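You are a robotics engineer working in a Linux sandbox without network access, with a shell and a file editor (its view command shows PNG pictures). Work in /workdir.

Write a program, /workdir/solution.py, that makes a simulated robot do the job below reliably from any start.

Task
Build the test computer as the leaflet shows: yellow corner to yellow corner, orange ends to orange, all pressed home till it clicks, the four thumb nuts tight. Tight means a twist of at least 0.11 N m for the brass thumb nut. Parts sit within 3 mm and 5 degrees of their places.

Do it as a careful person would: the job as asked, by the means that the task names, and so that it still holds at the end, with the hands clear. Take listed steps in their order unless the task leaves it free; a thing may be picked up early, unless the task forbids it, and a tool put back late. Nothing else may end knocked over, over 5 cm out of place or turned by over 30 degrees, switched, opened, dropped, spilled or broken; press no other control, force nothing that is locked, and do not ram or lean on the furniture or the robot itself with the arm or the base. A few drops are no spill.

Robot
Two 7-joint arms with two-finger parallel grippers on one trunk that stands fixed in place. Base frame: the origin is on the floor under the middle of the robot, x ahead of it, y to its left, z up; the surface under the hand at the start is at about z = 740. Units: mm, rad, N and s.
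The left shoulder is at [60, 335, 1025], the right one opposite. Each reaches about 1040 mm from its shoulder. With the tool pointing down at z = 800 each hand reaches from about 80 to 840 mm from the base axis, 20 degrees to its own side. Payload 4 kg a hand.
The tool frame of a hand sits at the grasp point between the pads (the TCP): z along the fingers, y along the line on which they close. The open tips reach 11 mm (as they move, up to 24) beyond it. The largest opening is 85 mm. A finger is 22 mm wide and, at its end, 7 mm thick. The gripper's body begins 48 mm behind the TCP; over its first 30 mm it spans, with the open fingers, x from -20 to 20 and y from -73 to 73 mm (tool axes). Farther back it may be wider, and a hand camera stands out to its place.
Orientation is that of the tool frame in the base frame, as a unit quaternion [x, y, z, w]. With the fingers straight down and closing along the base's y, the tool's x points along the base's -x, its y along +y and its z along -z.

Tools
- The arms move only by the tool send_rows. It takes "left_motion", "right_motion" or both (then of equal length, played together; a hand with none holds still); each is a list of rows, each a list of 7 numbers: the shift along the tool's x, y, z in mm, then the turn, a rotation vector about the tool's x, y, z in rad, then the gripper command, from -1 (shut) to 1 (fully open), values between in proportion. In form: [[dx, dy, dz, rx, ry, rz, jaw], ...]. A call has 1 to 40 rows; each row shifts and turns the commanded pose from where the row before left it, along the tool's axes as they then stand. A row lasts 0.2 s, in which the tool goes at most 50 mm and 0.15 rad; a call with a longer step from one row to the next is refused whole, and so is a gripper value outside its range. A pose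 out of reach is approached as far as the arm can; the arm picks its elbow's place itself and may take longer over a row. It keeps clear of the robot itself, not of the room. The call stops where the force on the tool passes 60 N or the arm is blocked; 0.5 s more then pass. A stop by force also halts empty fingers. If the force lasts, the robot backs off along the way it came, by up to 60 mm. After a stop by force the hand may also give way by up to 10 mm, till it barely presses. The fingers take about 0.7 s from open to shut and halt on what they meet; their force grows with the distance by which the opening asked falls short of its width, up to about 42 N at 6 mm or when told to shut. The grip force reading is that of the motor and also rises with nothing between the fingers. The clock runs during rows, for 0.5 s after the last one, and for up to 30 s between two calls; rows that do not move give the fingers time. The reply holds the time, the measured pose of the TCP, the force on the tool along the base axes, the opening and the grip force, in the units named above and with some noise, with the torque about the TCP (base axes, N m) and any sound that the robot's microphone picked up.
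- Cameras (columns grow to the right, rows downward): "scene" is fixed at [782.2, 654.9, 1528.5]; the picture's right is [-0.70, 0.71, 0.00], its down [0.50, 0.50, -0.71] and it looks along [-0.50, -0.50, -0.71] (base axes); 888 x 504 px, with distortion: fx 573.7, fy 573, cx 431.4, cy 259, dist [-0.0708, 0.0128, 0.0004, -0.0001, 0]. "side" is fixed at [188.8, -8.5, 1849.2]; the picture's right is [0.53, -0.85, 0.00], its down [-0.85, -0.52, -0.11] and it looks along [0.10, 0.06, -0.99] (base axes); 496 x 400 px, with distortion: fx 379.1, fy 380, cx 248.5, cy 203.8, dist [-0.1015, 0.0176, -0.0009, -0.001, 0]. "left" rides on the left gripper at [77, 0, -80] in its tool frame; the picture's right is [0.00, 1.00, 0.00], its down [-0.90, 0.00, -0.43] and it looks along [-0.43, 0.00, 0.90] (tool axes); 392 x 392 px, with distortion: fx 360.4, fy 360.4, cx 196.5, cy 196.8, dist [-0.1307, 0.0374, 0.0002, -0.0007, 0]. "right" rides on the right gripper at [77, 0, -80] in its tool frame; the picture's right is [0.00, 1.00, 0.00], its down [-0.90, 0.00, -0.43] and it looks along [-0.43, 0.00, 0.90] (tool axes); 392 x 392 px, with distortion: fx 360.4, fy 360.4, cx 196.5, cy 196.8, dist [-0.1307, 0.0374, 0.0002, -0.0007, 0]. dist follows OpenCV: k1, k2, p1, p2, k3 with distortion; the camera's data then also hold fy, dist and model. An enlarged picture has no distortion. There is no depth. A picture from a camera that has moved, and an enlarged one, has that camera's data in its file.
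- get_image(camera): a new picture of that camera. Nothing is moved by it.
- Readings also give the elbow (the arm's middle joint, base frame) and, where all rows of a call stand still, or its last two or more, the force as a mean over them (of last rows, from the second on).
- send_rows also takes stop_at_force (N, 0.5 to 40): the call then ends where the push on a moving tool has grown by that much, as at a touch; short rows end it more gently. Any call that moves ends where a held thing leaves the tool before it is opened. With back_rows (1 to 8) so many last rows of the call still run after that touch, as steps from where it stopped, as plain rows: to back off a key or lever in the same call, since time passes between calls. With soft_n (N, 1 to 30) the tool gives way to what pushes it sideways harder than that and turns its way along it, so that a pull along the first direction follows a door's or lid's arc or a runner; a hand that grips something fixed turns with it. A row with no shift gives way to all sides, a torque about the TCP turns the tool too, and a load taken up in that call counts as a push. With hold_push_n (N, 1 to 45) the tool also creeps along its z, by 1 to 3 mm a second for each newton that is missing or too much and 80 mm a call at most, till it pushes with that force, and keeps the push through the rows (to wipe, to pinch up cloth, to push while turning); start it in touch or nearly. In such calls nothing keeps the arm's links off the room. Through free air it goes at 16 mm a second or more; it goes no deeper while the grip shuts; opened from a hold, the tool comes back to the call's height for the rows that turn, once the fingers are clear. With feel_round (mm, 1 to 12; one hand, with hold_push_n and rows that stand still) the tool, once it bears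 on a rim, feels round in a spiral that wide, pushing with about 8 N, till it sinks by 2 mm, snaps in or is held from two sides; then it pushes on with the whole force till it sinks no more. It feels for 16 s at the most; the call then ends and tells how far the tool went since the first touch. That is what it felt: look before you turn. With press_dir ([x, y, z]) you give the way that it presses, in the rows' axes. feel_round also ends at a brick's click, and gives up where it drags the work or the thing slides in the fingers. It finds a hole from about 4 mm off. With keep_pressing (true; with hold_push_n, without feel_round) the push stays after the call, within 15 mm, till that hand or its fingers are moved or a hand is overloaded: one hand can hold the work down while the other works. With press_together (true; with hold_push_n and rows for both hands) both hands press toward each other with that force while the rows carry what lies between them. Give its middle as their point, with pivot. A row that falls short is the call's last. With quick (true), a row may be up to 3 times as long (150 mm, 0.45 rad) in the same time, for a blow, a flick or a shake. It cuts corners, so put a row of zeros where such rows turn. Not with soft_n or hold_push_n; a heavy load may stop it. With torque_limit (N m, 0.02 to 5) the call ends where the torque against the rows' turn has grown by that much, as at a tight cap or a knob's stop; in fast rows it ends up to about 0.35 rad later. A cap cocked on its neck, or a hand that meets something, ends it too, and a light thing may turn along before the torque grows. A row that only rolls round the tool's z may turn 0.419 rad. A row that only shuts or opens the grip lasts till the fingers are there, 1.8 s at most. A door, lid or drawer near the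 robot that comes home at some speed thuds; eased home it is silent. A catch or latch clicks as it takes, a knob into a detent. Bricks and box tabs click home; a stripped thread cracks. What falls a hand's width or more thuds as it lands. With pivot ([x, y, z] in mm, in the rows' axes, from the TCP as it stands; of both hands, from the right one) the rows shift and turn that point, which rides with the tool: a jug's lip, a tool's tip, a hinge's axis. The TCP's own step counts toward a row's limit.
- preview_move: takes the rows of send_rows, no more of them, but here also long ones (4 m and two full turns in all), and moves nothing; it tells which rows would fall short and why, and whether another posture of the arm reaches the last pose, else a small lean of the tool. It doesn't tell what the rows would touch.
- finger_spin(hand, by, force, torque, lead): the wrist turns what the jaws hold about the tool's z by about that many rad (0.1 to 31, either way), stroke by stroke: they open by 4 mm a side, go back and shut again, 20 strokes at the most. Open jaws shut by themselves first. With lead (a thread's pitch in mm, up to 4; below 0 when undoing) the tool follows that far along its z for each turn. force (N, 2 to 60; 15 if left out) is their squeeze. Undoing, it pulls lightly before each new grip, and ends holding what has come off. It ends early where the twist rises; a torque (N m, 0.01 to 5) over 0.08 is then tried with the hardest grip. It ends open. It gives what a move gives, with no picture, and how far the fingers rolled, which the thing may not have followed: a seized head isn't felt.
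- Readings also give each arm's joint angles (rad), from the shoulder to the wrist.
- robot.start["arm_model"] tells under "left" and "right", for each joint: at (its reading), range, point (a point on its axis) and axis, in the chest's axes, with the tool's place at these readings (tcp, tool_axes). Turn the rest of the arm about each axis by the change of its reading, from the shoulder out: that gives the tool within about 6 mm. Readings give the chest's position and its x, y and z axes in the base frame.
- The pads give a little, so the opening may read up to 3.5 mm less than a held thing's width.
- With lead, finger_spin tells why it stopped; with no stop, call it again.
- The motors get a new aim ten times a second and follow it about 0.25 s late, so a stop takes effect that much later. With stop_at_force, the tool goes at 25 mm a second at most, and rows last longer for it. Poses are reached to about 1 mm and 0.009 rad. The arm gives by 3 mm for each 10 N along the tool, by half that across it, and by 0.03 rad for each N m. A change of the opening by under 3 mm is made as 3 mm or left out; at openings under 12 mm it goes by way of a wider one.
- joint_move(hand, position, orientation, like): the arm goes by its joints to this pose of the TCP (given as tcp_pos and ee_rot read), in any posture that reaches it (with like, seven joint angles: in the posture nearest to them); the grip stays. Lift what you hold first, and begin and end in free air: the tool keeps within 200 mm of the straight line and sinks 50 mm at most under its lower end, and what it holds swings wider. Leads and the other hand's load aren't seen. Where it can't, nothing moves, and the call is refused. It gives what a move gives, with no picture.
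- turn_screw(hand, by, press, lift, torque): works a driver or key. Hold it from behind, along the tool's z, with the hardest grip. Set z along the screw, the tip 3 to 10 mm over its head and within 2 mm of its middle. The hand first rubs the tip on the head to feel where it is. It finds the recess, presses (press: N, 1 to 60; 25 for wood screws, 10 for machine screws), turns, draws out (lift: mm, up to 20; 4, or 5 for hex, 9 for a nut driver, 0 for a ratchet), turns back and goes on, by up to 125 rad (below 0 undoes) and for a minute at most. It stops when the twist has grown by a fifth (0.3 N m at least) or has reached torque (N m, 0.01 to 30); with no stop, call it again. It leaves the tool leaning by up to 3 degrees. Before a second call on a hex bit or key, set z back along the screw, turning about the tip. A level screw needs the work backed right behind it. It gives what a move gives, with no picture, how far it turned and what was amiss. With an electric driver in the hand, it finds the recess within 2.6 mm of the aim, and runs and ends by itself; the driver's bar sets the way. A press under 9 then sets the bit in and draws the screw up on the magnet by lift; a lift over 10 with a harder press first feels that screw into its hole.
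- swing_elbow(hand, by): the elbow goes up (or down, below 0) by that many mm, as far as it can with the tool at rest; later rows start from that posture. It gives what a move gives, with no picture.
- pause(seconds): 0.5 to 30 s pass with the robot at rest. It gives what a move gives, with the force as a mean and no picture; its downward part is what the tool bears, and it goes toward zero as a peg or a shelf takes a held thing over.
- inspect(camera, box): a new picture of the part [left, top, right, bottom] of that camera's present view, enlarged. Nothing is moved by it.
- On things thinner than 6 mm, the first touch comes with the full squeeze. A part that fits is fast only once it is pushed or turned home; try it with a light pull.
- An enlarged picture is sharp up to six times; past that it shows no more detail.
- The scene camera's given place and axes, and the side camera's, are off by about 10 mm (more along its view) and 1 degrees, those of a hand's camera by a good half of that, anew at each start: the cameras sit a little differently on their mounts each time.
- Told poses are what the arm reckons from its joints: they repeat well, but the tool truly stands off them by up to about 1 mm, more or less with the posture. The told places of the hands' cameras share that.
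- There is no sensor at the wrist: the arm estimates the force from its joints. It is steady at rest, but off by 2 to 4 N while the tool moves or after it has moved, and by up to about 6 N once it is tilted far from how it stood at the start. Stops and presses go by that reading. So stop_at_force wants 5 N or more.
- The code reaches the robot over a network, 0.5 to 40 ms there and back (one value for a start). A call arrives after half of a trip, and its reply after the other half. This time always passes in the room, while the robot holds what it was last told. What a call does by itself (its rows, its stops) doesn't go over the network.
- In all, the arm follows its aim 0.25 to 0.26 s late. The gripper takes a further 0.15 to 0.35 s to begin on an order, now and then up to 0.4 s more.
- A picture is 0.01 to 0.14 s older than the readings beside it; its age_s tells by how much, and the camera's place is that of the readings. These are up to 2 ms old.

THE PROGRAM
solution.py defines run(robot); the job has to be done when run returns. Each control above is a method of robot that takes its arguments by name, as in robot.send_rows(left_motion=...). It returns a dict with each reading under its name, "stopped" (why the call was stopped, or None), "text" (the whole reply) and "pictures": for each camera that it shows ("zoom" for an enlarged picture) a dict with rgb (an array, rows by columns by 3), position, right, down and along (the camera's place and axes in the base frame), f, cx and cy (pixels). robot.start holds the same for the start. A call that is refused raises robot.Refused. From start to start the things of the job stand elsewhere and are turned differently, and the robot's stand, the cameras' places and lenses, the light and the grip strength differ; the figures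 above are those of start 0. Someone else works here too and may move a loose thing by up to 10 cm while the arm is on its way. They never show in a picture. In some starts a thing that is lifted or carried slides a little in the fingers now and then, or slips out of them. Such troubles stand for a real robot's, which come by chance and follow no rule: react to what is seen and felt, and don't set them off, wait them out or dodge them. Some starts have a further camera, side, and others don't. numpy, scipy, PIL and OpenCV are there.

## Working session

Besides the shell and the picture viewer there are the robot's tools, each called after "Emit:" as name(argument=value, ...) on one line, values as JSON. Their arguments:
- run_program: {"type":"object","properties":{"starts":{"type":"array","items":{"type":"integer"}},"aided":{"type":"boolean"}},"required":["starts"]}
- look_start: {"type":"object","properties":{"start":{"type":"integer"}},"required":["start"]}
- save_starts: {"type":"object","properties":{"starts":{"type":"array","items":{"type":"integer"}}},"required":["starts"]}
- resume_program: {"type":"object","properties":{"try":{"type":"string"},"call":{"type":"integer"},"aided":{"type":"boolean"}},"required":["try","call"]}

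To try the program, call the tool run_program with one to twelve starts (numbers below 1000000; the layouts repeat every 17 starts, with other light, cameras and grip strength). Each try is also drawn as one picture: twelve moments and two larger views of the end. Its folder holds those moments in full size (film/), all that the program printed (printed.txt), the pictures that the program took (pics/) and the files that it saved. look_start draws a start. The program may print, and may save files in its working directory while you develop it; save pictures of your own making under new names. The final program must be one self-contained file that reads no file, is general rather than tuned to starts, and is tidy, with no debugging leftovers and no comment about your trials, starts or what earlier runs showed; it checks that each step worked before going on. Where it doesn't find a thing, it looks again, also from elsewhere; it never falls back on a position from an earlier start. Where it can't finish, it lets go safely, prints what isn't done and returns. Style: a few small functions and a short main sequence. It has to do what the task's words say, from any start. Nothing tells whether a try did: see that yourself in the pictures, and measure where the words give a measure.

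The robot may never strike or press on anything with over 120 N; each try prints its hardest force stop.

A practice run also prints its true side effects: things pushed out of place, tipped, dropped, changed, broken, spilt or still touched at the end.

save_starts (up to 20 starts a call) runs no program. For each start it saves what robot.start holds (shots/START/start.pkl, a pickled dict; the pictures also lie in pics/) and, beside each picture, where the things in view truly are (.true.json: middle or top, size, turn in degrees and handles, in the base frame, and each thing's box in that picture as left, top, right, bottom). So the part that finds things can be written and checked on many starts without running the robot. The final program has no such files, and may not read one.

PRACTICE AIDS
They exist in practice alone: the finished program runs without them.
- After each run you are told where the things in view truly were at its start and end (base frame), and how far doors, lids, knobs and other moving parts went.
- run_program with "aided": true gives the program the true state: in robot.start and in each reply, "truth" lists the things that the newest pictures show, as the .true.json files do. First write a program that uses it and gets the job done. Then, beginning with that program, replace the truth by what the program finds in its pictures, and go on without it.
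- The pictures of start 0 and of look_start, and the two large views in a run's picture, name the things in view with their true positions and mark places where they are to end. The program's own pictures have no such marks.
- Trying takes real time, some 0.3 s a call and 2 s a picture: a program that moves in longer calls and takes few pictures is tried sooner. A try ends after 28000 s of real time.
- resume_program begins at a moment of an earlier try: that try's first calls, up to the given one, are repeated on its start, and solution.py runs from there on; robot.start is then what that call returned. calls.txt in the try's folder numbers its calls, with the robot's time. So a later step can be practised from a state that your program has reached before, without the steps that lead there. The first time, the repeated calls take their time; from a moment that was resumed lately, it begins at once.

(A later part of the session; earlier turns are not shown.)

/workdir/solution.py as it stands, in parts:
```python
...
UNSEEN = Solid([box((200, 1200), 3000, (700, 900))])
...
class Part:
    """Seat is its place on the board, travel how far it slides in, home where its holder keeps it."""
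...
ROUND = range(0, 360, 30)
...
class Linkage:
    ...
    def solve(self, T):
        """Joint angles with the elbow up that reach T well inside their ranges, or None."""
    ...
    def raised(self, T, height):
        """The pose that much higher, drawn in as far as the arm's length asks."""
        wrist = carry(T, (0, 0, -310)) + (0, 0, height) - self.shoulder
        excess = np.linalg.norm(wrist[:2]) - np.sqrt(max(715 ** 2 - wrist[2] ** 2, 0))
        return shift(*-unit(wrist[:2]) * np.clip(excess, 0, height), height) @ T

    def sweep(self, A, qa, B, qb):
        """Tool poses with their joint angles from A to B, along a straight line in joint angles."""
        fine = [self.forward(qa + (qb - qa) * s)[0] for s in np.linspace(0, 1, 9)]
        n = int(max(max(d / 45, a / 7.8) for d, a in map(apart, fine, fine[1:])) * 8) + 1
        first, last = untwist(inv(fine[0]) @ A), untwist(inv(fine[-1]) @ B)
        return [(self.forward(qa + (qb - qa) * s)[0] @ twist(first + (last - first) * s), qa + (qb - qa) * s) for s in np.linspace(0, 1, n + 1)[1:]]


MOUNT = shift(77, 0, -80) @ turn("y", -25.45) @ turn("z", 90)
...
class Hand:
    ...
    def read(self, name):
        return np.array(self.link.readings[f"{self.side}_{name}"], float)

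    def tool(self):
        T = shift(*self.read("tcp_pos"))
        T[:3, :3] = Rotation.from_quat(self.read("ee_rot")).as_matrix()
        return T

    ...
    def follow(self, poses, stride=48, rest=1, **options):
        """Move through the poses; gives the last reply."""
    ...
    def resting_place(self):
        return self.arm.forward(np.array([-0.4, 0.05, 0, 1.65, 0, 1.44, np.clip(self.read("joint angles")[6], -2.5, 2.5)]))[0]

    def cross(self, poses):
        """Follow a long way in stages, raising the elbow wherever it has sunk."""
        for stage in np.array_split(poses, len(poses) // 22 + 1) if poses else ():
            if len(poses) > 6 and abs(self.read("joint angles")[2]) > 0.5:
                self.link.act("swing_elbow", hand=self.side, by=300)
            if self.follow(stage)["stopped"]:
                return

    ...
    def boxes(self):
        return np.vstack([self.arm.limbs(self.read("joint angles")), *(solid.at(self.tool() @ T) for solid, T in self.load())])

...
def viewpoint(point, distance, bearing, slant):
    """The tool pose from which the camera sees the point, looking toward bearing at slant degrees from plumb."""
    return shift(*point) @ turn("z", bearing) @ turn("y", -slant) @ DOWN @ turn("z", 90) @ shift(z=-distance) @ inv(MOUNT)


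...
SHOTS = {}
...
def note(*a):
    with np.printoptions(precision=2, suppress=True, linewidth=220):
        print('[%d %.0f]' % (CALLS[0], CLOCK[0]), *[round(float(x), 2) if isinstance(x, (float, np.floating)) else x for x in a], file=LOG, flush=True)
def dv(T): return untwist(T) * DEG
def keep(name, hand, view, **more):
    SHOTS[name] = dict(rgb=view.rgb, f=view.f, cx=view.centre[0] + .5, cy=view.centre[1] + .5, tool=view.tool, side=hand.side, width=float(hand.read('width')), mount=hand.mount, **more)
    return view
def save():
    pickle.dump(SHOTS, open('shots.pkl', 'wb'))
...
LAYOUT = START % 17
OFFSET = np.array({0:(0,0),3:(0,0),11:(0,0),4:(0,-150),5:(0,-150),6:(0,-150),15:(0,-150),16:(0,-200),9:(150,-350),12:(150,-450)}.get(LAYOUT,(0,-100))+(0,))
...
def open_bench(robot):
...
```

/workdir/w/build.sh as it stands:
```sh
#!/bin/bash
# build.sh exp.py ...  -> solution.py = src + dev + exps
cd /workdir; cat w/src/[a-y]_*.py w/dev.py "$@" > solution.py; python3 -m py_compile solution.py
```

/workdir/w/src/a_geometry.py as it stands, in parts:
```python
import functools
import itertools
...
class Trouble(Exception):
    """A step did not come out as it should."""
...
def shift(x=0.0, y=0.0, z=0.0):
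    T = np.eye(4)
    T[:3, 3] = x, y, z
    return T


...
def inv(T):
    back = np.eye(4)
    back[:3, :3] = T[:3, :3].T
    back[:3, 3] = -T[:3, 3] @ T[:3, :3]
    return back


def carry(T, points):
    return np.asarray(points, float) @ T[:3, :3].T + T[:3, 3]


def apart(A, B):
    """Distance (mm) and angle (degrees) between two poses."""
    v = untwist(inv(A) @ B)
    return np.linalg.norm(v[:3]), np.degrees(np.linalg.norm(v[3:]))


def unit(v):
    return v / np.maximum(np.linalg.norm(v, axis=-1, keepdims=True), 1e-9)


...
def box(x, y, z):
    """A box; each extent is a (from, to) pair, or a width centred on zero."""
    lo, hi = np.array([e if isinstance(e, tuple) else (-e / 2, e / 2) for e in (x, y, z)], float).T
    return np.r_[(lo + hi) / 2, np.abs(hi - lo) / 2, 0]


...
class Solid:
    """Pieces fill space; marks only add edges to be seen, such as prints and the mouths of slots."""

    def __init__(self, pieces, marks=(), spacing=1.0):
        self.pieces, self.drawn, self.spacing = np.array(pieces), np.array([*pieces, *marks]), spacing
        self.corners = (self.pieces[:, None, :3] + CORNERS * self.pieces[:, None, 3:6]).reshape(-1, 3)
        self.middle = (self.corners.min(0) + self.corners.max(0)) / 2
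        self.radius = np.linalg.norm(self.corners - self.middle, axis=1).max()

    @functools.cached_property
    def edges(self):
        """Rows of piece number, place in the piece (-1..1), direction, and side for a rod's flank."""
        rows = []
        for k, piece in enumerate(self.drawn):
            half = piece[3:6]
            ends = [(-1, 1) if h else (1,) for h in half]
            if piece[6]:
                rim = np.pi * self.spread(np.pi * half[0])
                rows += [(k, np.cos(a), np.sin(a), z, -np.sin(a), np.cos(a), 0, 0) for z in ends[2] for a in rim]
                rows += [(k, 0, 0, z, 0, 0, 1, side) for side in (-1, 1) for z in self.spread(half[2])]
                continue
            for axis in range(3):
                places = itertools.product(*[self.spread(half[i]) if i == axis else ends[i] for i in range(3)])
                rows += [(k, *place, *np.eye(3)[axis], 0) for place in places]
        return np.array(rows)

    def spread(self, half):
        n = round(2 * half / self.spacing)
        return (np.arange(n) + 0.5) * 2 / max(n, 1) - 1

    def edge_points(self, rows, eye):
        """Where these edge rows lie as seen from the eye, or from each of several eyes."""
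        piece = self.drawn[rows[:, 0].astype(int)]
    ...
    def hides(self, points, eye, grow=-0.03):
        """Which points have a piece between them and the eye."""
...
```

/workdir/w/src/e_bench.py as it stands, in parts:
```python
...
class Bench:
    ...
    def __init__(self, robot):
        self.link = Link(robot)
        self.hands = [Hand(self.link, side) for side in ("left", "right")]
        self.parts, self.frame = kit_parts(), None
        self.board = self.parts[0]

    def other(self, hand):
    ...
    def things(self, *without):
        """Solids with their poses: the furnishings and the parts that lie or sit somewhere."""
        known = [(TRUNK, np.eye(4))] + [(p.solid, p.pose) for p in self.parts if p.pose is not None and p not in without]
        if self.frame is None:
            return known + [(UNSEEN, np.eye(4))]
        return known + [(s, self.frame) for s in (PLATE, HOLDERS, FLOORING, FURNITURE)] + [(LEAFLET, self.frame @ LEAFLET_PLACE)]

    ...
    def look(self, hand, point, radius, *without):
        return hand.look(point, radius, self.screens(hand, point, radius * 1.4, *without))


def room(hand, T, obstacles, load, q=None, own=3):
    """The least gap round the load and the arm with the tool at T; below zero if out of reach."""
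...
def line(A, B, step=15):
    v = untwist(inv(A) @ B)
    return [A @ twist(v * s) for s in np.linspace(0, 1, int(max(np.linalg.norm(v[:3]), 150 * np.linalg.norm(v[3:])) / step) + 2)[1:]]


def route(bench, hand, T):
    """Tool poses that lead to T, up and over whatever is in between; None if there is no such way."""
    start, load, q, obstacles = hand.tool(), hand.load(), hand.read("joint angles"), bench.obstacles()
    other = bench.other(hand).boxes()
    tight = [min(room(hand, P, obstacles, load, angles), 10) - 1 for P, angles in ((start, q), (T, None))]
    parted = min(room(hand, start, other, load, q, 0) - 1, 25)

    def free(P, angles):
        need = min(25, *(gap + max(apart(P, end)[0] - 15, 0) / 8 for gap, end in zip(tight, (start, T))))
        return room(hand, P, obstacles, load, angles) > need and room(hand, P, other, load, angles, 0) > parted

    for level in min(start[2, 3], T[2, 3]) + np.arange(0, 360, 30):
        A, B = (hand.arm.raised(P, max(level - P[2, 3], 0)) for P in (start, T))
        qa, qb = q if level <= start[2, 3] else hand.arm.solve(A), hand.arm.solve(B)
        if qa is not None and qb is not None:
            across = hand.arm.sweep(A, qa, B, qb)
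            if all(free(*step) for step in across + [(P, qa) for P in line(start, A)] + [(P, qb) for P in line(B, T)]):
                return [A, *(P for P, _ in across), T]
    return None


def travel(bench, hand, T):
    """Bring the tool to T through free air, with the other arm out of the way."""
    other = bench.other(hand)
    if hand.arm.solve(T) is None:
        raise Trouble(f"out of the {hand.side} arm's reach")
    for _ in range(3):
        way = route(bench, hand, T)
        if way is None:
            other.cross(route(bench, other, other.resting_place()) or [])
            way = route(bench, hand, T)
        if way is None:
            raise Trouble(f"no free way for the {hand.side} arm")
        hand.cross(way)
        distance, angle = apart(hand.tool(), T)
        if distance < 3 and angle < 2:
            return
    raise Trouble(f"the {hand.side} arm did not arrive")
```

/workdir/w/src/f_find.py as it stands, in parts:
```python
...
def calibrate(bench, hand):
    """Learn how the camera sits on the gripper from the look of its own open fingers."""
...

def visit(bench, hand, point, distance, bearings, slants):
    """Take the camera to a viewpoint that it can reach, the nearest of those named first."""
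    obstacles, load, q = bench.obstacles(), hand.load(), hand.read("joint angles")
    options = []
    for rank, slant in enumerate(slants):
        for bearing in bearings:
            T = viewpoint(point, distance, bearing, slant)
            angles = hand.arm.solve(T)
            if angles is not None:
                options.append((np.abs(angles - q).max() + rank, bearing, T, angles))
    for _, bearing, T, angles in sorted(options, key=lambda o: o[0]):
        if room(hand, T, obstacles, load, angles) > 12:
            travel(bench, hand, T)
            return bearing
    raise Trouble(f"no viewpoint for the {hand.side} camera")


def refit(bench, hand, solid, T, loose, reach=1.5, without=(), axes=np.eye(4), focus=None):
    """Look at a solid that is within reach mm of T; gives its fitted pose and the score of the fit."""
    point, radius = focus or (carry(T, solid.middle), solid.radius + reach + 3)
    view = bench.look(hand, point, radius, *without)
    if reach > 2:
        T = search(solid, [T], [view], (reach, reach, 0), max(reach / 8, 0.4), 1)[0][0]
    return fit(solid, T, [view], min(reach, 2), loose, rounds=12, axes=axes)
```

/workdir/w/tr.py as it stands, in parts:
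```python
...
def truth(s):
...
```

View /workdir/w/a.png

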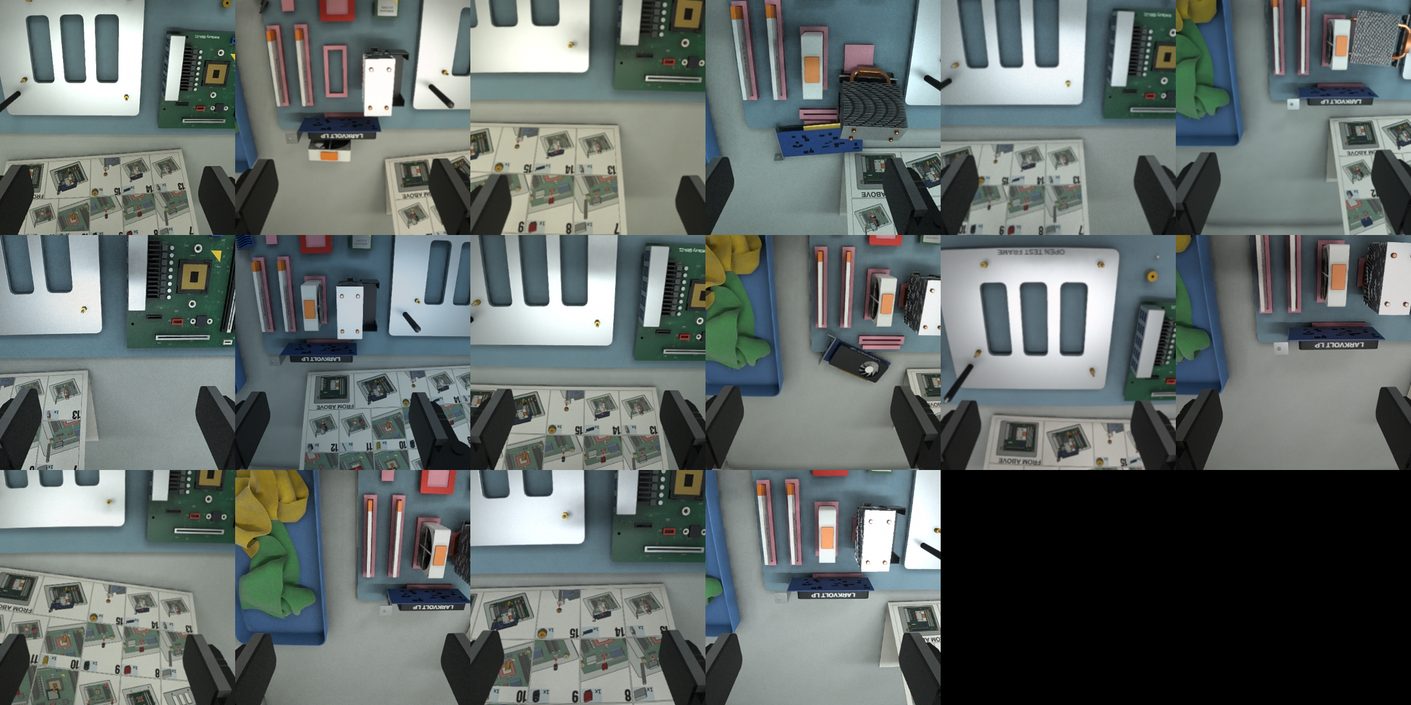

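```bash
cd /workdir; cp -r w/src w/src_v1; python3 - <<'E'
import re
def sub(f,a,b,n=1):
    s=open(f).read(); assert a in s,(f,a); open(f,'w').write(s.replace(a,b,n))
g='w/src/a_geometry.py'
sub(g,'''    """Pieces fill space; marks only add edges to be seen, such as prints and the mouths of slots."""

    def __init__(self, pieces, marks=(), spacing=1.0):
        self.pieces, self.drawn, self.spacing = np.array(pieces), np.array([*pieces, *marks]), spacing
''','''    """Pieces fill space, and may be listed under their colour; marks only add edges to be seen."""

    def __init__(self, pieces=(), marks=(), spacing=1.0, **painted):
        self.pieces = np.array([*pieces, *itertools.chain(*painted.values())])
        self.drawn, self.spacing, self.painted = np.array([*self.pieces, *marks]), spacing, painted
''')
sub(g,'''    def spread(self, half):''','''    @functools.cached_property
    def patches(self):
        """Points spread over the painted faces, as many for each colour, and the names of their colours."""
        chance, points = np.random.default_rng(0), []
        for pieces in map(np.array, self.painted.values()):
            areas = (pieces[:, [4, 5, 3]] * pieces[:, [5, 3, 4]]).ravel()
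            for face in chance.choice(len(areas), 150, p=areas / areas.sum()):
                piece, place = pieces[face // 3], chance.uniform(-0.75, 0.75, 3)
                if piece[6] and face % 3 < 2:
                    place[:2] = unit(place[:2])
                else:
                    place[face % 3] = np.sign(place[face % 3])
                points.append(piece[:3] + piece[3:6] * place)
        return np.reshape(points, (-1, 3)), np.repeat(list(self.painted), 150)

    def spread(self, half):''')
e='w/src/e_bench.py'
s=open(e).read()
i=s.index('def route(')
s=s[:i]+'''def route(bench, hand, T):
    """Tool poses that lead to T, up and over whatever is in between; None if there is no such way."""
    start, load, q, obstacles = hand.tool(), hand.load(), hand.read("joint angles"), bench.obstacles()
    other, ends = bench.other(hand).boxes(), ((start, q), (T, hand.arm.solve(T)))
    tight = [min(room(hand, P, obstacles, load, angles), 10) - 1 for P, angles in ends]
    parted = min(25, *(room(hand, P, other, load, angles, 0) - 1 for P, angles in ends))

    def free(P, angles, need=None):
        need = need or min(20, *(gap + max(apart(P, end)[0] - 15, 0) / 8 for gap, end in zip(tight, (start, T))))
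        return room(hand, P, obstacles, load, angles) > need and room(hand, P, other, load, angles, 0) > parted

    for level in min(start[2, 3], T[2, 3]) + np.arange(0, 360, 20):
        A, B = (hand.arm.raised(P, max(level - P[2, 3], 0)) for P in (start, T))
        qa, qb = q if level <= start[2, 3] else hand.arm.solve(A), hand.arm.solve(B)
        if qa is not None and qb is not None:
            across = hand.arm.sweep(A, qa, B, qb)
            plumb = [(P, qa, min(tight[0], 2.5)) for P in line(start, A)] + [(P, qb, min(tight[1], 2.5)) for P in line(B, T)]
            if all(free(*step) for step in across + plumb):
                return [A, *(P for P, _ in across), T]
    return None


def park(bench, hand):
    if apart(hand.tool(), hand.resting_place())[0] > 20:
        hand.cross(route(bench, hand, hand.resting_place()) or [])


def travel(bench, hand, T):
    """Bring the tool to T through free air, with the other arm out of the way unless it holds something."""
    if hand.arm.solve(T) is None:
        raise Trouble(f"out of the {hand.side} arm's reach")
    if not bench.other(hand).part:
        park(bench, bench.other(hand))
    for _ in range(3):
        way = route(bench, hand, T)
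        if way is None:
            raise Trouble(f"no free way for the {hand.side} arm")
        hand.cross(way)
        distance, angle = apart(hand.tool(), T)
        if distance < 3 and angle < 2:
            return
    raise Trouble(f"the {hand.side} arm did not arrive")
'''
open(e,'w').write(s)
f='w/src/f_find.py'
s=open(f).read()
i=s.index('def visit('); j=s.index('def refit(')
s=s[:i]+'''def visit(bench, point, distance, bearings=ROUND, slants=(30, 15, 45), without=(), hands=None):
    """Take a camera to a free viewpoint with the point in sight; gives that hand and the bearing it looks toward."""
    obstacles, options = bench.obstacles(), []
    for hand, (rank, slant), bearing in itertools.product(hands or bench.hands, enumerate(slants), bearings):
        T = viewpoint(point, distance, bearing, slant)
        q = None if hand.part else hand.arm.solve(T)
        if q is not None:
            options.append((rank + np.abs(q - hand.read("joint angles")).max() + (hand is not bench.active), hand, bearing, T, q))
    for _, hand, bearing, T, q in sorted(options, key=lambda option: option[0]):
        eye = (T @ hand.mount)[:3, 3]
        hidden = any(solid.hides(*carry(inv(P), [[point + 12 * unit(eye - point)], [eye]]), 2)[0] for solid, P in bench.things(*without) if solid is not UNSEEN)
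        if not hidden and room(hand, T, obstacles, hand.load(), q) > 12:
            with contextlib.suppress(Trouble):
                travel(bench, hand, T)
                hand.follow([])
                return hand, bearing
    raise Trouble("no free viewpoint")


'''+s[j:]
open(f,'w').write(s)
sub(g,'import functools','import contextlib\nimport functools')
sub(e,'''        self.board = self.parts[0]
''','''        self.board, self.active = self.parts[0], None
''')
sub(e,'''    if not bench.other(hand).part:
        park(''','''    bench.active = hand
    if not bench.other(hand).part:
        park(''')
E
cat > w/e9.py <<'E'
SLAB = Solid([box((-200, 300), (-480, -130), (-50, 92))])
def run(robot):
    from tr import truth
    bench, resumed = open_bench(robot)
    L, R = bench.hands
    try:
        p = robot.start['pictures']['scene']; h, w = p['rgb'].shape[:2]
        SHOTS['start'] = robot.start['pictures']
        SHOTS['scene'] = robot.inspect(camera='scene', box=[0, 0, w, h])['pictures']['zoom']
        for h in bench.hands:
            sc = calibrate(bench, h); note('calib', h.side, sc, dv(inv(MOUNT) @ h.mount))
        bench.frame = F = shift(*(np.array((398.2, 117.1, 778.2)) + OFFSET))
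        bench.board.pose = F @ shift(59.8, 267.9, -11.6)
        slab = Part('slab', SLAB, [], (0, 0, 0), 0); slab.pose = F; bench.parts.append(slab)
        def shoot(name, P, dist, rad, **k):
            try: hand, b = visit(bench, P, dist, without=[slab, bench.board], **k)
            except Trouble as t: note(name, t); return None
            keep(name, hand, hand.look(P, rad), P=P); note(name, hand.side, b); return b
        def three(name, P, dist, rad):
            used = []
            for k in range(3):
                b = shoot(f'{name}_{k}', P, dist, rad, bearings=[a for a in ROUND if all(abs((a - u + 180) % 360 - 180) > 60 for u in used)], slants=(35, 45, 25))
                if b is not None: used.append(b)
        three('plate', carry(F, (10, -12, -14)), 380, 190)
        for x, ys in ((-110, (330, 110, -110, -330)), (130, (-330, -110, 110, 330))):
            for y in ys: shoot(f'station_{x}_{y}', carry(F, (x, y, -27)), 340, 999, slants=(8, 20, 32))
        for k, p in enumerate(bench.parts[:17]):
            if p.home is not None: shoot(f'home_{k}', carry(F @ p.home, p.solid.middle), 300, p.solid.radius + 8)
        shoot('home_0', carry(bench.board.pose, (0, 0, 0)), 380, 160)
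        n = 0
        for t in truth(LAYOUT):
            nm = t['name']; P = np.array(t['centre']) + np.random.default_rng(n).uniform(-5, 5, 3); n += 1
            if 'nut' in nm and (t['tilt'] > 5 or t['centre'][2] < 750 or n % 4 == 0): three(f'nut{n}', P, 260, 35)
            if 'wirel' in nm: three('wireless', P, 260, 55)
            if 'beep' in nm: three('beeper', P, 260, 40)
            if 'sink' in nm: three('sink', P, 260, 50)
            if 'tower' in nm and LAYOUT in (1, 2, 15, 3): three('cooler', P, 360, 140)
            if 'fan' in nm and LAYOUT in (0, 3): three('fan', P, 340, 110)
        if LAYOUT in (1, 4, 3): three('card', carry(F, (200, -290, -20)), 380, 160)
        if LAYOUT == 4: three('beeper', carry(F, (-110, -165, -20)), 260, 60)
    except Exception:
        note(traceback.format_exc())
    save()
E
w/build.sh w/e9.py; python3 -c "exec(open('solution.py').read())"; rm -f log.txt raw.txt
```

```text
(no output)
```

Emit:
run_program(starts=[0,1,2,3,4,5,7,8,9,12,15,16])

```text
start 0: the program ran to its end; ended at 165 s after 135 calls; force stops 0; side effects: none; picture: runs/022_start0/film.png
truly, at the start (base frame, mm): green mainboard middle [458.0, 385.0, 782.0], turned -90.0 degrees; processor middle [340.0, -90.0, 767.0], turned -90.0 degrees; brass thumb nut middle [396.0, 513.0, 758.0], turned -24.0 degrees; brass thumb nut middle [254.0, 494.0, 758.0], turned 117.0 degrees; brass thumb nut middle [313.0, 381.0, 758.0], turned -80.0 degrees; brass thumb nut middle [263.0, 126.0, 758.0], turned 103.0 degrees; socket frame middle [336.0, -172.0, 764.0], turned -90.0 degrees; chipset heat sink middle [290.0, -301.0, 757.0], turned -140.0 degrees; wireless module middle [249.0, 22.0, 755.0], turned -122.0 degrees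; security module middle [270.0, -145.0, 769.0], turned -90.0 degrees; beeper module middle [338.0, -299.0, 757.0], turned 58.0 degrees; boot stick middle [270.0, -255.0, 778.0], turned -90.0 degrees; white memory module middle [443.0, -236.0, 769.0], turned -90.0 degrees; white memory module middle [443.0, -284.0, 769.0], turned -90.0 degrees; tower cooler middle [453.0, -95.0, 808.0], turned -90.0 degrees; cooler fan middle [596.0, -191.0, 781.0], turned 178.0 degrees
truly, at the end (base frame, mm): green mainboard middle [458.0, 385.0, 782.0], turned -90.0 degrees; processor middle [340.0, -90.0, 767.0], turned -90.0 degrees; brass thumb nut middle [396.0, 513.0, 758.0], turned -24.0 degrees; brass thumb nut middle [254.0, 494.0, 758.0], turned 117.0 degrees; brass thumb nut middle [313.0, 381.0, 758.0], turned -80.0 degrees; brass thumb nut middle [263.0, 126.0, 758.0], turned 103.0 degrees; socket frame middle [336.0, -172.0, 764.0], turned -90.0 degrees; chipset heat sink middle [290.0, -301.0, 757.0], turned -140.0 degrees; wireless module middle [249.0, 22.0, 755.0], turned -122.0 degrees; security module middle [270.0, -145.0, 769.0], turned -90.0 degrees; beeper module middle [338.0, -299.0, 757.0], turned 58.0 degrees; boot stick middle [270.0, -255.0, 778.0], turned -90.0 degrees; white memory module middle [443.0, -236.0, 769.0], turned -90.0 degrees; white memory module middle [443.0, -284.0, 769.0], turned -90.0 degrees; tower cooler middle [453.0, -95.0, 808.0], turned -90.0 degrees; cooler fan middle [596.0, -191.0, 781.0], turned 178.0 degrees

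start 1: the program ran to its end; ended at 198 s after 155 calls; force stops 0; side effects: none; picture: runs/022_start1/film.png
truly, at the start (base frame, mm): green mainboard middle [458.0, 285.0, 782.0], turned -90.0 degrees; processor middle [340.0, -190.0, 767.0], turned -90.0 degrees; brass thumb nut middle [318.0, 377.0, 758.0], turned 158.0 degrees; brass thumb nut middle [280.0, 293.0, 758.0], turned -161.0 degrees; brass thumb nut middle [217.0, 295.0, 748.0], turned 90.0 degrees; brass thumb nut middle [252.0, 201.0, 758.0], turned -69.0 degrees; socket frame middle [336.0, -272.0, 764.0], turned -90.0 degrees; chipset heat sink middle [336.0, -355.0, 765.0], turned -90.0 degrees; wireless module middle [260.0, -126.0, 755.0], turned 142.0 degrees; security module middle [270.0, -245.0, 769.0], turned -90.0 degrees; beeper module middle [230.0, -220.0, 751.0], turned 147.0 degrees; boot stick middle [270.0, -355.0, 778.0], turned -90.0 degrees; white memory module middle [443.0, -336.0, 769.0], turned -90.0 degrees; white memory module middle [443.0, -384.0, 769.0], turned -90.0 degrees; tower cooler middle [517.0, -197.0, 792.0], turned 177.0 degrees; cooler fan middle [453.0, -278.0, 792.0], turned -90.0 degrees
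truly, at the end (base frame, mm): green mainboard middle [458.0, 285.0, 782.0], turned -90.0 degrees; processor middle [340.0, -190.0, 767.0], turned -90.0 degrees; brass thumb nut middle [318.0, 377.0, 758.0], turned 158.0 degrees; brass thumb nut middle [280.0, 293.0, 758.0], turned -161.0 degrees; brass thumb nut middle [217.0, 295.0, 748.0], turned 90.0 degrees; brass thumb nut middle [252.0, 201.0, 758.0], turned -69.0 degrees; socket frame middle [336.0, -272.0, 764.0], turned -90.0 degrees; chipset heat sink middle [336.0, -355.0, 765.0], turned -90.0 degrees; wireless module middle [260.0, -126.0, 755.0], turned 142.0 degrees; security module middle [270.0, -245.0, 769.0], turned -90.0 degrees; beeper module middle [230.0, -220.0, 751.0], turned 147.0 degrees; boot stick middle [270.0, -355.0, 778.0], turned -90.0 degrees; white memory module middle [443.0, -336.0, 769.0], turned -90.0 degrees; white memory module middle [443.0, -384.0, 769.0], turned -90.0 degrees; tower cooler middle [517.0, -197.0, 792.0], turned 177.0 degrees; cooler fan middle [453.0, -278.0, 792.0], turned -90.0 degrees

start 2: the program ran to its end; ended at 213 s after 168 calls; force stops 0; side effects: none; picture: runs/022_start2/film.png
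truly, at the start (base frame, mm): green mainboard middle [458.0, 285.0, 782.0], turned -90.0 degrees; processor middle [340.0, -190.0, 767.0], turned -90.0 degrees; brass thumb nut middle [261.0, 256.0, 758.0], turned -29.0 degrees; brass thumb nut middle [329.0, 339.0, 758.0], turned -132.0 degrees; brass thumb nut middle [339.0, 271.0, 758.0], turned -52.0 degrees; brass thumb nut middle [313.0, 231.0, 758.0], turned -104.0 degrees; socket frame middle [336.0, -272.0, 764.0], turned -90.0 degrees; chipset heat sink middle [338.0, -382.0, 761.0], turned 137.0 degrees; wireless module middle [239.0, -166.0, 755.0], turned -157.0 degrees; security module middle [270.0, -245.0, 769.0], turned -90.0 degrees; beeper module middle [221.0, -261.0, 746.0], turned 0.0 degrees; boot stick middle [270.0, -355.0, 778.0], turned -90.0 degrees; white memory module middle [443.0, -336.0, 769.0], turned -90.0 degrees; white memory module middle [443.0, -384.0, 769.0], turned -90.0 degrees; tower cooler middle [445.0, -201.0, 785.0], turned -91.0 degrees; cooler fan middle [453.0, -278.0, 792.0], turned -90.0 degrees
truly, at the end (base frame, mm): green mainboard middle [458.0, 285.0, 782.0], turned -90.0 degrees; processor middle [340.0, -190.0, 767.0], turned -90.0 degrees; brass thumb nut middle [261.0, 256.0, 758.0], turned -29.0 degrees; brass thumb nut middle [329.0, 339.0, 758.0], turned -132.0 degrees; brass thumb nut middle [339.0, 271.0, 758.0], turned -52.0 degrees; brass thumb nut middle [313.0, 231.0, 758.0], turned -104.0 degrees; socket frame middle [336.0, -272.0, 764.0], turned -90.0 degrees; chipset heat sink middle [338.0, -382.0, 761.0], turned 137.0 degrees; wireless module middle [239.0, -166.0, 755.0], turned -157.0 degrees; security module middle [270.0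, -245.0, 769.0], turned -90.0 degrees; beeper module middle [221.0, -261.0, 746.0], turned 0.0 degrees; boot stick middle [270.0, -355.0, 778.0], turned -90.0 degrees; white memory module middle [443.0, -336.0, 769.0], turned -90.0 degrees; white memory module middle [443.0, -384.0, 769.0], turned -90.0 degrees; tower cooler middle [445.0, -201.0, 785.0], turned -91.0 degrees; cooler fan middle [453.0, -278.0, 792.0], turned -90.0 degrees

start 3: the program ran to its end; ended at 208 s after 168 calls; force stops 0; side effects: none; picture: runs/022_start3/film.png
truly, at the start (base frame, mm): green mainboard middle [458.0, 385.0, 782.0], turned -90.0 degrees; processor middle [340.0, -90.0, 767.0], turned -90.0 degrees; brass thumb nut middle [328.0, 348.0, 758.0], turned 90.0 degrees; brass thumb nut middle [240.0, 451.0, 758.0], turned -89.0 degrees; brass thumb nut middle [306.0, 400.0, 758.0], turned -73.0 degrees; brass thumb nut middle [217.0, 65.0, 748.0], turned 93.0 degrees; socket frame middle [336.0, -172.0, 764.0], turned -90.0 degrees; chipset heat sink middle [338.0, -308.0, 755.0], turned -76.0 degrees; wireless module middle [229.0, -233.0, 751.0], turned 1.0 degrees; security module middle [270.0, -145.0, 769.0], turned -90.0 degrees; beeper module middle [262.0, -179.0, 757.0], turned -97.0 degrees; boot stick middle [270.0, -255.0, 778.0], turned -90.0 degrees; white memory module middle [443.0, -236.0, 769.0], turned -90.0 degrees; white memory module middle [443.0, -284.0, 769.0], turned -90.0 degrees; tower cooler middle [453.0, -95.0, 808.0], turned -90.0 degrees; cooler fan middle [453.0, -178.0, 792.0], turned -90.0 degrees
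truly, at the end (base frame, mm): green mainboard middle [458.0, 385.0, 782.0], turned -90.0 degrees; processor middle [340.0, -90.0, 767.0], turned -90.0 degrees; brass thumb nut middle [328.0, 348.0, 758.0], turned 90.0 degrees; brass thumb nut middle [240.0, 451.0, 758.0], turned -89.0 degrees; brass thumb nut middle [306.0, 400.0, 758.0], turned -73.0 degrees; brass thumb nut middle [217.0, 65.0, 748.0], turned 93.0 degrees; socket frame middle [336.0, -172.0, 764.0], turned -90.0 degrees; chipset heat sink middle [338.0, -308.0, 755.0], turned -76.0 degrees; wireless module middle [229.0, -233.0, 751.0], turned 1.0 degrees; security module middle [270.0, -145.0, 769.0], turned -90.0 degrees; beeper module middle [262.0, -179.0, 757.0], turned -97.0 degrees; boot stick middle [270.0, -255.0, 778.0], turned -90.0 degrees; white memory module middle [443.0, -236.0, 769.0], turned -90.0 degrees; white memory module middle [443.0, -284.0, 769.0], turned -90.0 degrees; tower cooler middle [453.0, -95.0, 808.0], turned -90.0 degrees; cooler fan middle [453.0, -178.0, 792.0], turned -90.0 degrees

start 4: the program ran to its end; ended at 174 s after 143 calls; force stops 0; side effects: none; picture: runs/022_start4/film.png
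truly, at the start (base frame, mm): green mainboard middle [458.0, 235.0, 782.0], turned -90.0 degrees; processor middle [340.0, -240.0, 767.0], turned -90.0 degrees; brass thumb nut middle [229.0, 271.0, 747.0], turned -26.0 degrees; brass thumb nut middle [267.0, 240.0, 758.0], turned 163.0 degrees; brass thumb nut middle [328.0, 244.0, 758.0], turned -15.0 degrees; brass thumb nut middle [255.0, 142.0, 758.0], turned 139.0 degrees; socket frame middle [336.0, -322.0, 764.0], turned -90.0 degrees; chipset heat sink middle [307.0, -407.0, 761.0], turned -114.0 degrees; wireless module middle [247.0, -258.0, 755.0], turned 26.0 degrees; security module middle [270.0, -295.0, 769.0], turned -90.0 degrees; boot stick middle [270.0, -405.0, 778.0], turned -90.0 degrees; white memory module middle [443.0, -386.0, 769.0], turned -90.0 degrees; white memory module middle [443.0, -434.0, 769.0], turned -90.0 degrees; tower cooler middle [453.0, -245.0, 808.0], turned -90.0 degrees; cooler fan middle [453.0, -328.0, 792.0], turned -90.0 degrees; small video card middle [596.0, -364.0, 759.0], turned -117.0 degrees
truly, at the end (base frame, mm): green mainboard middle [458.0, 235.0, 782.0], turned -90.0 degrees; processor middle [340.0, -240.0, 767.0], turned -90.0 degrees; brass thumb nut middle [229.0, 271.0, 747.0], turned -26.0 degrees; brass thumb nut middle [267.0, 240.0, 758.0], turned 163.0 degrees; brass thumb nut middle [328.0, 244.0, 758.0], turned -15.0 degrees; brass thumb nut middle [255.0, 142.0, 758.0], turned 139.0 degrees; socket frame middle [336.0, -322.0, 764.0], turned -90.0 degrees; chipset heat sink middle [307.0, -407.0, 761.0], turned -114.0 degrees; wireless module middle [247.0, -258.0, 755.0], turned 26.0 degrees; security module middle [270.0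, -295.0, 769.0], turned -90.0 degrees; beeper module middle [292.0, -201.0, 757.0], turned 91.0 degrees; boot stick middle [270.0, -405.0, 778.0], turned -90.0 degrees; white memory module middle [443.0, -386.0, 769.0], turned -90.0 degrees; white memory module middle [443.0, -434.0, 769.0], turned -90.0 degrees; tower cooler middle [453.0, -245.0, 808.0], turned -90.0 degrees; cooler fan middle [453.0, -328.0, 792.0], turned -90.0 degrees

start 5: the program ran to its end; ended at 169 s after 136 calls; force stops 0; side effects: none; picture: runs/022_start5/film.png
truly, at the start (base frame, mm): green mainboard middle [458.0, 235.0, 782.0], turned -90.0 degrees; processor middle [340.0, -240.0, 767.0], turned -90.0 degrees; brass thumb nut middle [320.0, 327.0, 758.0], turned -63.0 degrees; brass thumb nut middle [223.0, 222.0, 748.0], turned 86.0 degrees; brass thumb nut middle [278.0, 226.0, 758.0], turned -90.0 degrees; brass thumb nut middle [326.0, 143.0, 758.0], turned 149.0 degrees; socket frame middle [336.0, -322.0, 764.0], turned -90.0 degrees; chipset heat sink middle [264.0, -472.0, 751.0], turned -150.0 degrees; wireless module middle [244.0, -334.0, 755.0], turned 9.0 degrees; security module middle [270.0, -295.0, 769.0], turned -90.0 degrees; beeper module middle [228.0, -118.0, 746.0], turned -98.0 degrees; boot stick middle [270.0, -405.0, 778.0], turned -90.0 degrees; white memory module middle [443.0, -386.0, 769.0], turned -90.0 degrees; white memory module middle [443.0, -434.0, 769.0], turned -90.0 degrees; tower cooler middle [453.0, -245.0, 808.0], turned -90.0 degrees; cooler fan middle [453.0, -328.0, 792.0], turned -90.0 degrees
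truly, at the end (base frame, mm): green mainboard middle [458.0, 235.0, 782.0], turned -90.0 degrees; processor middle [340.0, -240.0, 767.0], turned -90.0 degrees; brass thumb nut middle [320.0, 327.0, 758.0], turned -63.0 degrees; brass thumb nut middle [223.0, 222.0, 748.0], turned 86.0 degrees; brass thumb nut middle [278.0, 226.0, 758.0], turned -90.0 degrees; brass thumb nut middle [326.0, 143.0, 758.0], turned 149.0 degrees; socket frame middle [336.0, -322.0, 764.0], turned -90.0 degrees; chipset heat sink middle [264.0, -472.0, 751.0], turned -150.0 degrees; wireless module middle [244.0, -334.0, 755.0], turned 9.0 degrees; security module middle [270.0, -295.0, 769.0], turned -90.0 degrees; beeper module middle [228.0, -118.0, 746.0], turned -98.0 degrees; boot stick middle [270.0, -405.0, 778.0], turned -90.0 degrees; white memory module middle [443.0, -386.0, 769.0], turned -90.0 degrees; white memory module middle [443.0, -434.0, 769.0], turned -90.0 degrees; tower cooler middle [453.0, -245.0, 808.0], turned -90.0 degrees; cooler fan middle [453.0, -328.0, 792.0], turned -90.0 degrees

start 7: the program ran to its end; ended at 168 s after 129 calls; force stops 0; side effects: none; picture: runs/022_start7/film.png
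truly, at the start (base frame, mm): green mainboard middle [458.0, 285.0, 782.0], turned -90.0 degrees; processor middle [340.0, -190.0, 767.0], turned -90.0 degrees; brass thumb nut middle [307.0, 391.0, 758.0], turned -117.0 degrees; brass thumb nut middle [256.0, 279.0, 758.0], turned -122.0 degrees; brass thumb nut middle [270.0, 414.0, 758.0], turned 170.0 degrees; brass thumb nut middle [298.0, 200.0, 758.0], turned -90.0 degrees; socket frame middle [336.0, -272.0, 764.0], turned -90.0 degrees; chipset heat sink middle [304.0, -356.0, 760.0], turned -108.0 degrees; wireless module middle [226.0, -142.0, 751.0], turned 117.0 degrees; security module middle [270.0, -245.0, 769.0], turned -90.0 degrees; beeper module middle [224.0, -302.0, 752.0], turned 177.0 degrees; boot stick middle [270.0, -355.0, 778.0], turned -90.0 degrees; white memory module middle [443.0, -336.0, 769.0], turned -90.0 degrees; white memory module middle [443.0, -384.0, 769.0], turned -90.0 degrees; tower cooler middle [453.0, -195.0, 808.0], turned -90.0 degrees; cooler fan middle [453.0, -278.0, 792.0], turned -90.0 degrees
truly, at the end (base frame, mm): green mainboard middle [458.0, 285.0, 782.0], turned -90.0 degrees; processor middle [340.0, -190.0, 767.0], turned -90.0 degrees; brass thumb nut middle [307.0, 391.0, 758.0], turned -117.0 degrees; brass thumb nut middle [256.0, 279.0, 758.0], turned -122.0 degrees; brass thumb nut middle [270.0, 414.0, 758.0], turned 170.0 degrees; brass thumb nut middle [298.0, 200.0, 758.0], turned -90.0 degrees; socket frame middle [336.0, -272.0, 764.0], turned -90.0 degrees; chipset heat sink middle [304.0, -356.0, 760.0], turned -108.0 degrees; wireless module middle [226.0, -142.0, 751.0], turned 117.0 degrees; security module middle [270.0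, -245.0, 769.0], turned -90.0 degrees; beeper module middle [224.0, -302.0, 752.0], turned 177.0 degrees; boot stick middle [270.0, -355.0, 778.0], turned -90.0 degrees; white memory module middle [443.0, -336.0, 769.0], turned -90.0 degrees; white memory module middle [443.0, -384.0, 769.0], turned -90.0 degrees; tower cooler middle [453.0, -195.0, 808.0], turned -90.0 degrees; cooler fan middle [453.0, -278.0, 792.0], turned -90.0 degrees

start 8: the program ran to its end; ended at 157 s after 130 calls; force stops 0; side effects: none; picture: runs/022_start8/film.png
truly, at the start (base frame, mm): green mainboard middle [458.0, 285.0, 782.0], turned -90.0 degrees; processor middle [340.0, -190.0, 767.0], turned -90.0 degrees; brass thumb nut middle [327.0, 407.0, 758.0], turned 108.0 degrees; brass thumb nut middle [397.0, 425.0, 748.0], turned -28.0 degrees; brass thumb nut middle [316.0, 312.0, 758.0], turned 26.0 degrees; brass thumb nut middle [576.0, 54.0, 758.0], turned 133.0 degrees; socket frame middle [336.0, -272.0, 764.0], turned -90.0 degrees; chipset heat sink middle [336.0, -355.0, 765.0], turned -90.0 degrees; wireless module middle [234.0, -89.0, 754.0], turned -42.0 degrees; security module middle [270.0, -245.0, 769.0], turned -90.0 degrees; beeper module middle [239.0, -333.0, 757.0], turned -33.0 degrees; boot stick middle [270.0, -355.0, 778.0], turned -90.0 degrees; white memory module middle [443.0, -336.0, 769.0], turned -90.0 degrees; white memory module middle [443.0, -384.0, 769.0], turned -90.0 degrees; tower cooler middle [453.0, -195.0, 808.0], turned -90.0 degrees; cooler fan middle [453.0, -278.0, 792.0], turned -90.0 degrees
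truly, at the end (base frame, mm): green mainboard middle [458.0, 285.0, 782.0], turned -90.0 degrees; processor middle [340.0, -190.0, 767.0], turned -90.0 degrees; brass thumb nut middle [327.0, 407.0, 758.0], turned 108.0 degrees; brass thumb nut middle [397.0, 425.0, 748.0], turned -28.0 degrees; brass thumb nut middle [316.0, 312.0, 758.0], turned 26.0 degrees; brass thumb nut middle [576.0, 54.0, 758.0], turned 133.0 degrees; socket frame middle [336.0, -272.0, 764.0], turned -90.0 degrees; chipset heat sink middle [336.0, -355.0, 765.0], turned -90.0 degrees; wireless module middle [234.0, -89.0, 754.0], turned -42.0 degrees; security module middle [270.0, -245.0, 769.0], turned -90.0 degrees; beeper module middle [239.0, -333.0, 757.0], turned -33.0 degrees; boot stick middle [270.0, -355.0, 778.0], turned -90.0 degrees; white memory module middle [443.0, -336.0, 769.0], turned -90.0 degrees; white memory module middle [443.0, -384.0, 769.0], turned -90.0 degrees; tower cooler middle [453.0, -195.0, 808.0], turned -90.0 degrees; cooler fan middle [453.0, -278.0, 792.0], turned -90.0 degrees

start 9: the program ran to its end; ended at 146 s after 128 calls; force stops 0; side effects: none; picture: runs/022_start9/film.png
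truly, at the start (base frame, mm): green mainboard middle [608.0, 35.0, 782.0], turned -90.0 degrees; processor middle [490.0, -440.0, 767.0], turned -90.0 degrees; brass thumb nut middle [462.0, 164.0, 758.0], turned 65.0 degrees; brass thumb nut middle [377.0, 46.0, 747.0], turned 59.0 degrees; brass thumb nut middle [405.0, 128.0, 758.0], turned -50.0 degrees; brass thumb nut middle [404.0, -47.0, 758.0], turned -55.0 degrees; socket frame middle [486.0, -522.0, 764.0], turned -90.0 degrees; chipset heat sink middle [383.0, -659.0, 754.0], turned -135.0 degrees; wireless module middle [384.0, -492.0, 754.0], turned -59.0 degrees; security module middle [420.0, -495.0, 769.0], turned -90.0 degrees; beeper module middle [445.0, -608.0, 757.0], turned -38.0 degrees; boot stick middle [420.0, -605.0, 778.0], turned -90.0 degrees; white memory module middle [593.0, -586.0, 769.0], turned -90.0 degrees; white memory module middle [593.0, -634.0, 769.0], turned -90.0 degrees; tower cooler middle [603.0, -445.0, 808.0], turned -90.0 degrees; cooler fan middle [603.0, -528.0, 792.0], turned -90.0 degrees
truly, at the end (base frame, mm): green mainboard middle [608.0, 35.0, 782.0], turned -90.0 degrees; processor middle [490.0, -440.0, 767.0], turned -90.0 degrees; brass thumb nut middle [462.0, 164.0, 758.0], turned 65.0 degrees; brass thumb nut middle [377.0, 46.0, 747.0], turned 59.0 degrees; brass thumb nut middle [405.0, 128.0, 758.0], turned -50.0 degrees; brass thumb nut middle [404.0, -47.0, 758.0], turned -55.0 degrees; socket frame middle [486.0, -522.0, 764.0], turned -90.0 degrees; chipset heat sink middle [383.0, -659.0, 754.0], turned -135.0 degrees; wireless module middle [384.0, -492.0, 754.0], turned -59.0 degrees; security module middle [420.0, -495.0, 769.0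], turned -90.0 degrees; beeper module middle [445.0, -608.0, 757.0], turned -38.0 degrees; boot stick middle [420.0, -605.0, 778.0], turned -90.0 degrees; white memory module middle [593.0, -586.0, 769.0], turned -90.0 degrees; white memory module middle [593.0, -634.0, 769.0], turned -90.0 degrees; tower cooler middle [589.0, -400.0, 800.0], turned -91.0 degrees; cooler fan middle [603.0, -528.0, 792.0], turned -90.0 degrees

start 12: the program ran to its end; ended at 148 s after 120 calls; force stops 0; side effects: none; picture: runs/022_start12/film.png
truly, at the start (base frame, mm): green mainboard middle [608.0, -65.0, 782.0], turned -90.0 degrees; processor middle [490.0, -540.0, 767.0], turned -90.0 degrees; brass thumb nut middle [480.0, 59.0, 758.0], turned 20.0 degrees; brass thumb nut middle [410.0, -83.0, 758.0], turned 140.0 degrees; brass thumb nut middle [392.0, -40.0, 758.0], turned -27.0 degrees; brass thumb nut middle [700.0, -257.0, 758.0], turned 21.0 degrees; socket frame middle [486.0, -622.0, 764.0], turned -90.0 degrees; chipset heat sink middle [461.0, -764.0, 754.0], turned -112.0 degrees; wireless module middle [384.0, -497.0, 754.0], turned -59.0 degrees; security module middle [420.0, -595.0, 769.0], turned -90.0 degrees; beeper module middle [397.0, -769.0, 752.0], turned -74.0 degrees; boot stick middle [420.0, -705.0, 778.0], turned -90.0 degrees; white memory module middle [593.0, -686.0, 769.0], turned -90.0 degrees; white memory module middle [593.0, -734.0, 769.0], turned -90.0 degrees; tower cooler middle [603.0, -545.0, 808.0], turned -90.0 degrees; cooler fan middle [603.0, -628.0, 792.0], turned -90.0 degrees
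truly, at the end (base frame, mm): green mainboard middle [608.0, -65.0, 782.0], turned -90.0 degrees; processor middle [490.0, -540.0, 767.0], turned -90.0 degrees; brass thumb nut middle [480.0, 59.0, 758.0], turned 20.0 degrees; brass thumb nut middle [410.0, -83.0, 758.0], turned 140.0 degrees; brass thumb nut middle [392.0, -40.0, 758.0], turned -27.0 degrees; brass thumb nut middle [700.0, -257.0, 758.0], turned 21.0 degrees; socket frame middle [486.0, -622.0, 764.0], turned -90.0 degrees; chipset heat sink middle [461.0, -764.0, 754.0], turned -112.0 degrees; wireless module middle [384.0, -497.0, 754.0], turned -59.0 degrees; security module middle [420.0, -595.0, 769.0], turned -90.0 degrees; beeper module middle [397.0, -769.0, 752.0], turned -74.0 degrees; boot stick middle [420.0, -705.0, 778.0], turned -90.0 degrees; white memory module middle [593.0, -686.0, 769.0], turned -90.0 degrees; white memory module middle [593.0, -734.0, 769.0], turned -90.0 degrees; tower cooler middle [603.0, -545.0, 808.0], turned -90.0 degrees; cooler fan middle [603.0, -628.0, 792.0], turned -90.0 degrees

start 15: the program ran to its end; ended at 162 s after 133 calls; force stops 0; side effects: none; picture: runs/022_start15/film.png
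truly, at the start (base frame, mm): green mainboard middle [458.0, 235.0, 782.0], turned -90.0 degrees; processor middle [340.0, -240.0, 767.0], turned -90.0 degrees; brass thumb nut middle [241.0, 202.0, 758.0], turned -144.0 degrees; brass thumb nut middle [289.0, 294.0, 758.0], turned 38.0 degrees; brass thumb nut middle [333.0, 272.0, 758.0], turned 108.0 degrees; brass thumb nut middle [240.0, 52.0, 758.0], turned 30.0 degrees; socket frame middle [336.0, -322.0, 764.0], turned -90.0 degrees; chipset heat sink middle [324.0, -457.0, 756.0], turned 94.0 degrees; wireless module middle [231.0, -248.0, 752.0], turned 28.0 degrees; security module middle [270.0, -295.0, 769.0], turned -90.0 degrees; beeper module middle [373.0, -489.0, 746.0], turned 111.0 degrees; boot stick middle [270.0, -405.0, 778.0], turned -90.0 degrees; white memory module middle [443.0, -386.0, 769.0], turned -90.0 degrees; white memory module middle [443.0, -434.0, 769.0], turned -90.0 degrees; tower cooler middle [452.0, -241.0, 785.0], turned -108.0 degrees; cooler fan middle [453.0, -328.0, 792.0], turned -90.0 degrees
truly, at the end (base frame, mm): green mainboard middle [458.0, 235.0, 782.0], turned -90.0 degrees; processor middle [340.0, -240.0, 767.0], turned -90.0 degrees; brass thumb nut middle [241.0, 202.0, 758.0], turned -144.0 degrees; brass thumb nut middle [289.0, 294.0, 758.0], turned 38.0 degrees; brass thumb nut middle [333.0, 272.0, 758.0], turned 108.0 degrees; brass thumb nut middle [240.0, 52.0, 758.0], turned 30.0 degrees; socket frame middle [336.0, -322.0, 764.0], turned -90.0 degrees; chipset heat sink middle [324.0, -457.0, 756.0], turned 94.0 degrees; wireless module middle [231.0, -248.0, 752.0], turned 28.0 degrees; security module middle [270.0, -295.0, 769.0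], turned -90.0 degrees; beeper module middle [373.0, -489.0, 746.0], turned 111.0 degrees; boot stick middle [270.0, -405.0, 778.0], turned -90.0 degrees; white memory module middle [443.0, -386.0, 769.0], turned -90.0 degrees; white memory module middle [443.0, -434.0, 769.0], turned -90.0 degrees; tower cooler middle [452.0, -241.0, 785.0], turned -108.0 degrees; cooler fan middle [453.0, -328.0, 792.0], turned -90.0 degrees

start 16: the program ran to its end; ended at 159 s after 132 calls; force stops 0; side effects: none; picture: runs/022_start16/film.png
truly, at the start (base frame, mm): green mainboard middle [458.0, 185.0, 782.0], turned -90.0 degrees; processor middle [340.0, -290.0, 767.0], turned -90.0 degrees; brass thumb nut middle [317.0, 290.0, 758.0], turned -37.0 degrees; brass thumb nut middle [210.0, 212.0, 748.0], turned 91.0 degrees; brass thumb nut middle [342.0, 190.0, 758.0], turned 85.0 degrees; brass thumb nut middle [242.0, 54.0, 758.0], turned 148.0 degrees; socket frame middle [336.0, -372.0, 764.0], turned -90.0 degrees; chipset heat sink middle [226.0, -380.0, 751.0], turned -97.0 degrees; wireless module middle [219.0, -296.0, 744.0], turned 89.0 degrees; security module middle [270.0, -345.0, 769.0], turned -90.0 degrees; beeper module middle [249.0, -487.0, 757.0], turned -40.0 degrees; boot stick middle [270.0, -455.0, 778.0], turned -90.0 degrees; white memory module middle [443.0, -436.0, 769.0], turned -90.0 degrees; white memory module middle [443.0, -484.0, 769.0], turned -90.0 degrees; tower cooler middle [453.0, -295.0, 808.0], turned -90.0 degrees; cooler fan middle [453.0, -378.0, 792.0], turned -90.0 degrees
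truly, at the end (base frame, mm): green mainboard middle [458.0, 185.0, 782.0], turned -90.0 degrees; processor middle [340.0, -290.0, 767.0], turned -90.0 degrees; brass thumb nut middle [317.0, 290.0, 758.0], turned -37.0 degrees; brass thumb nut middle [210.0, 212.0, 748.0], turned 91.0 degrees; brass thumb nut middle [342.0, 190.0, 758.0], turned 85.0 degrees; brass thumb nut middle [242.0, 54.0, 758.0], turned 148.0 degrees; socket frame middle [336.0, -372.0, 764.0], turned -90.0 degrees; chipset heat sink middle [226.0, -380.0, 751.0], turned -97.0 degrees; wireless module middle [219.0, -296.0, 744.0], turned 89.0 degrees; security module middle [270.0, -345.0, 769.0], turned -90.0 degrees; beeper module middle [249.0, -487.0, 757.0], turned -40.0 degrees; boot stick middle [270.0, -455.0, 778.0], turned -90.0 degrees; white memory module middle [443.0, -436.0, 769.0], turned -90.0 degrees; white memory module middle [443.0, -484.0, 769.0], turned -90.0 degrees; tower cooler middle [453.0, -295.0, 808.0], turned -90.0 degrees; cooler fan middle [453.0, -378.0, 792.0], turned -90.0 degrees
```

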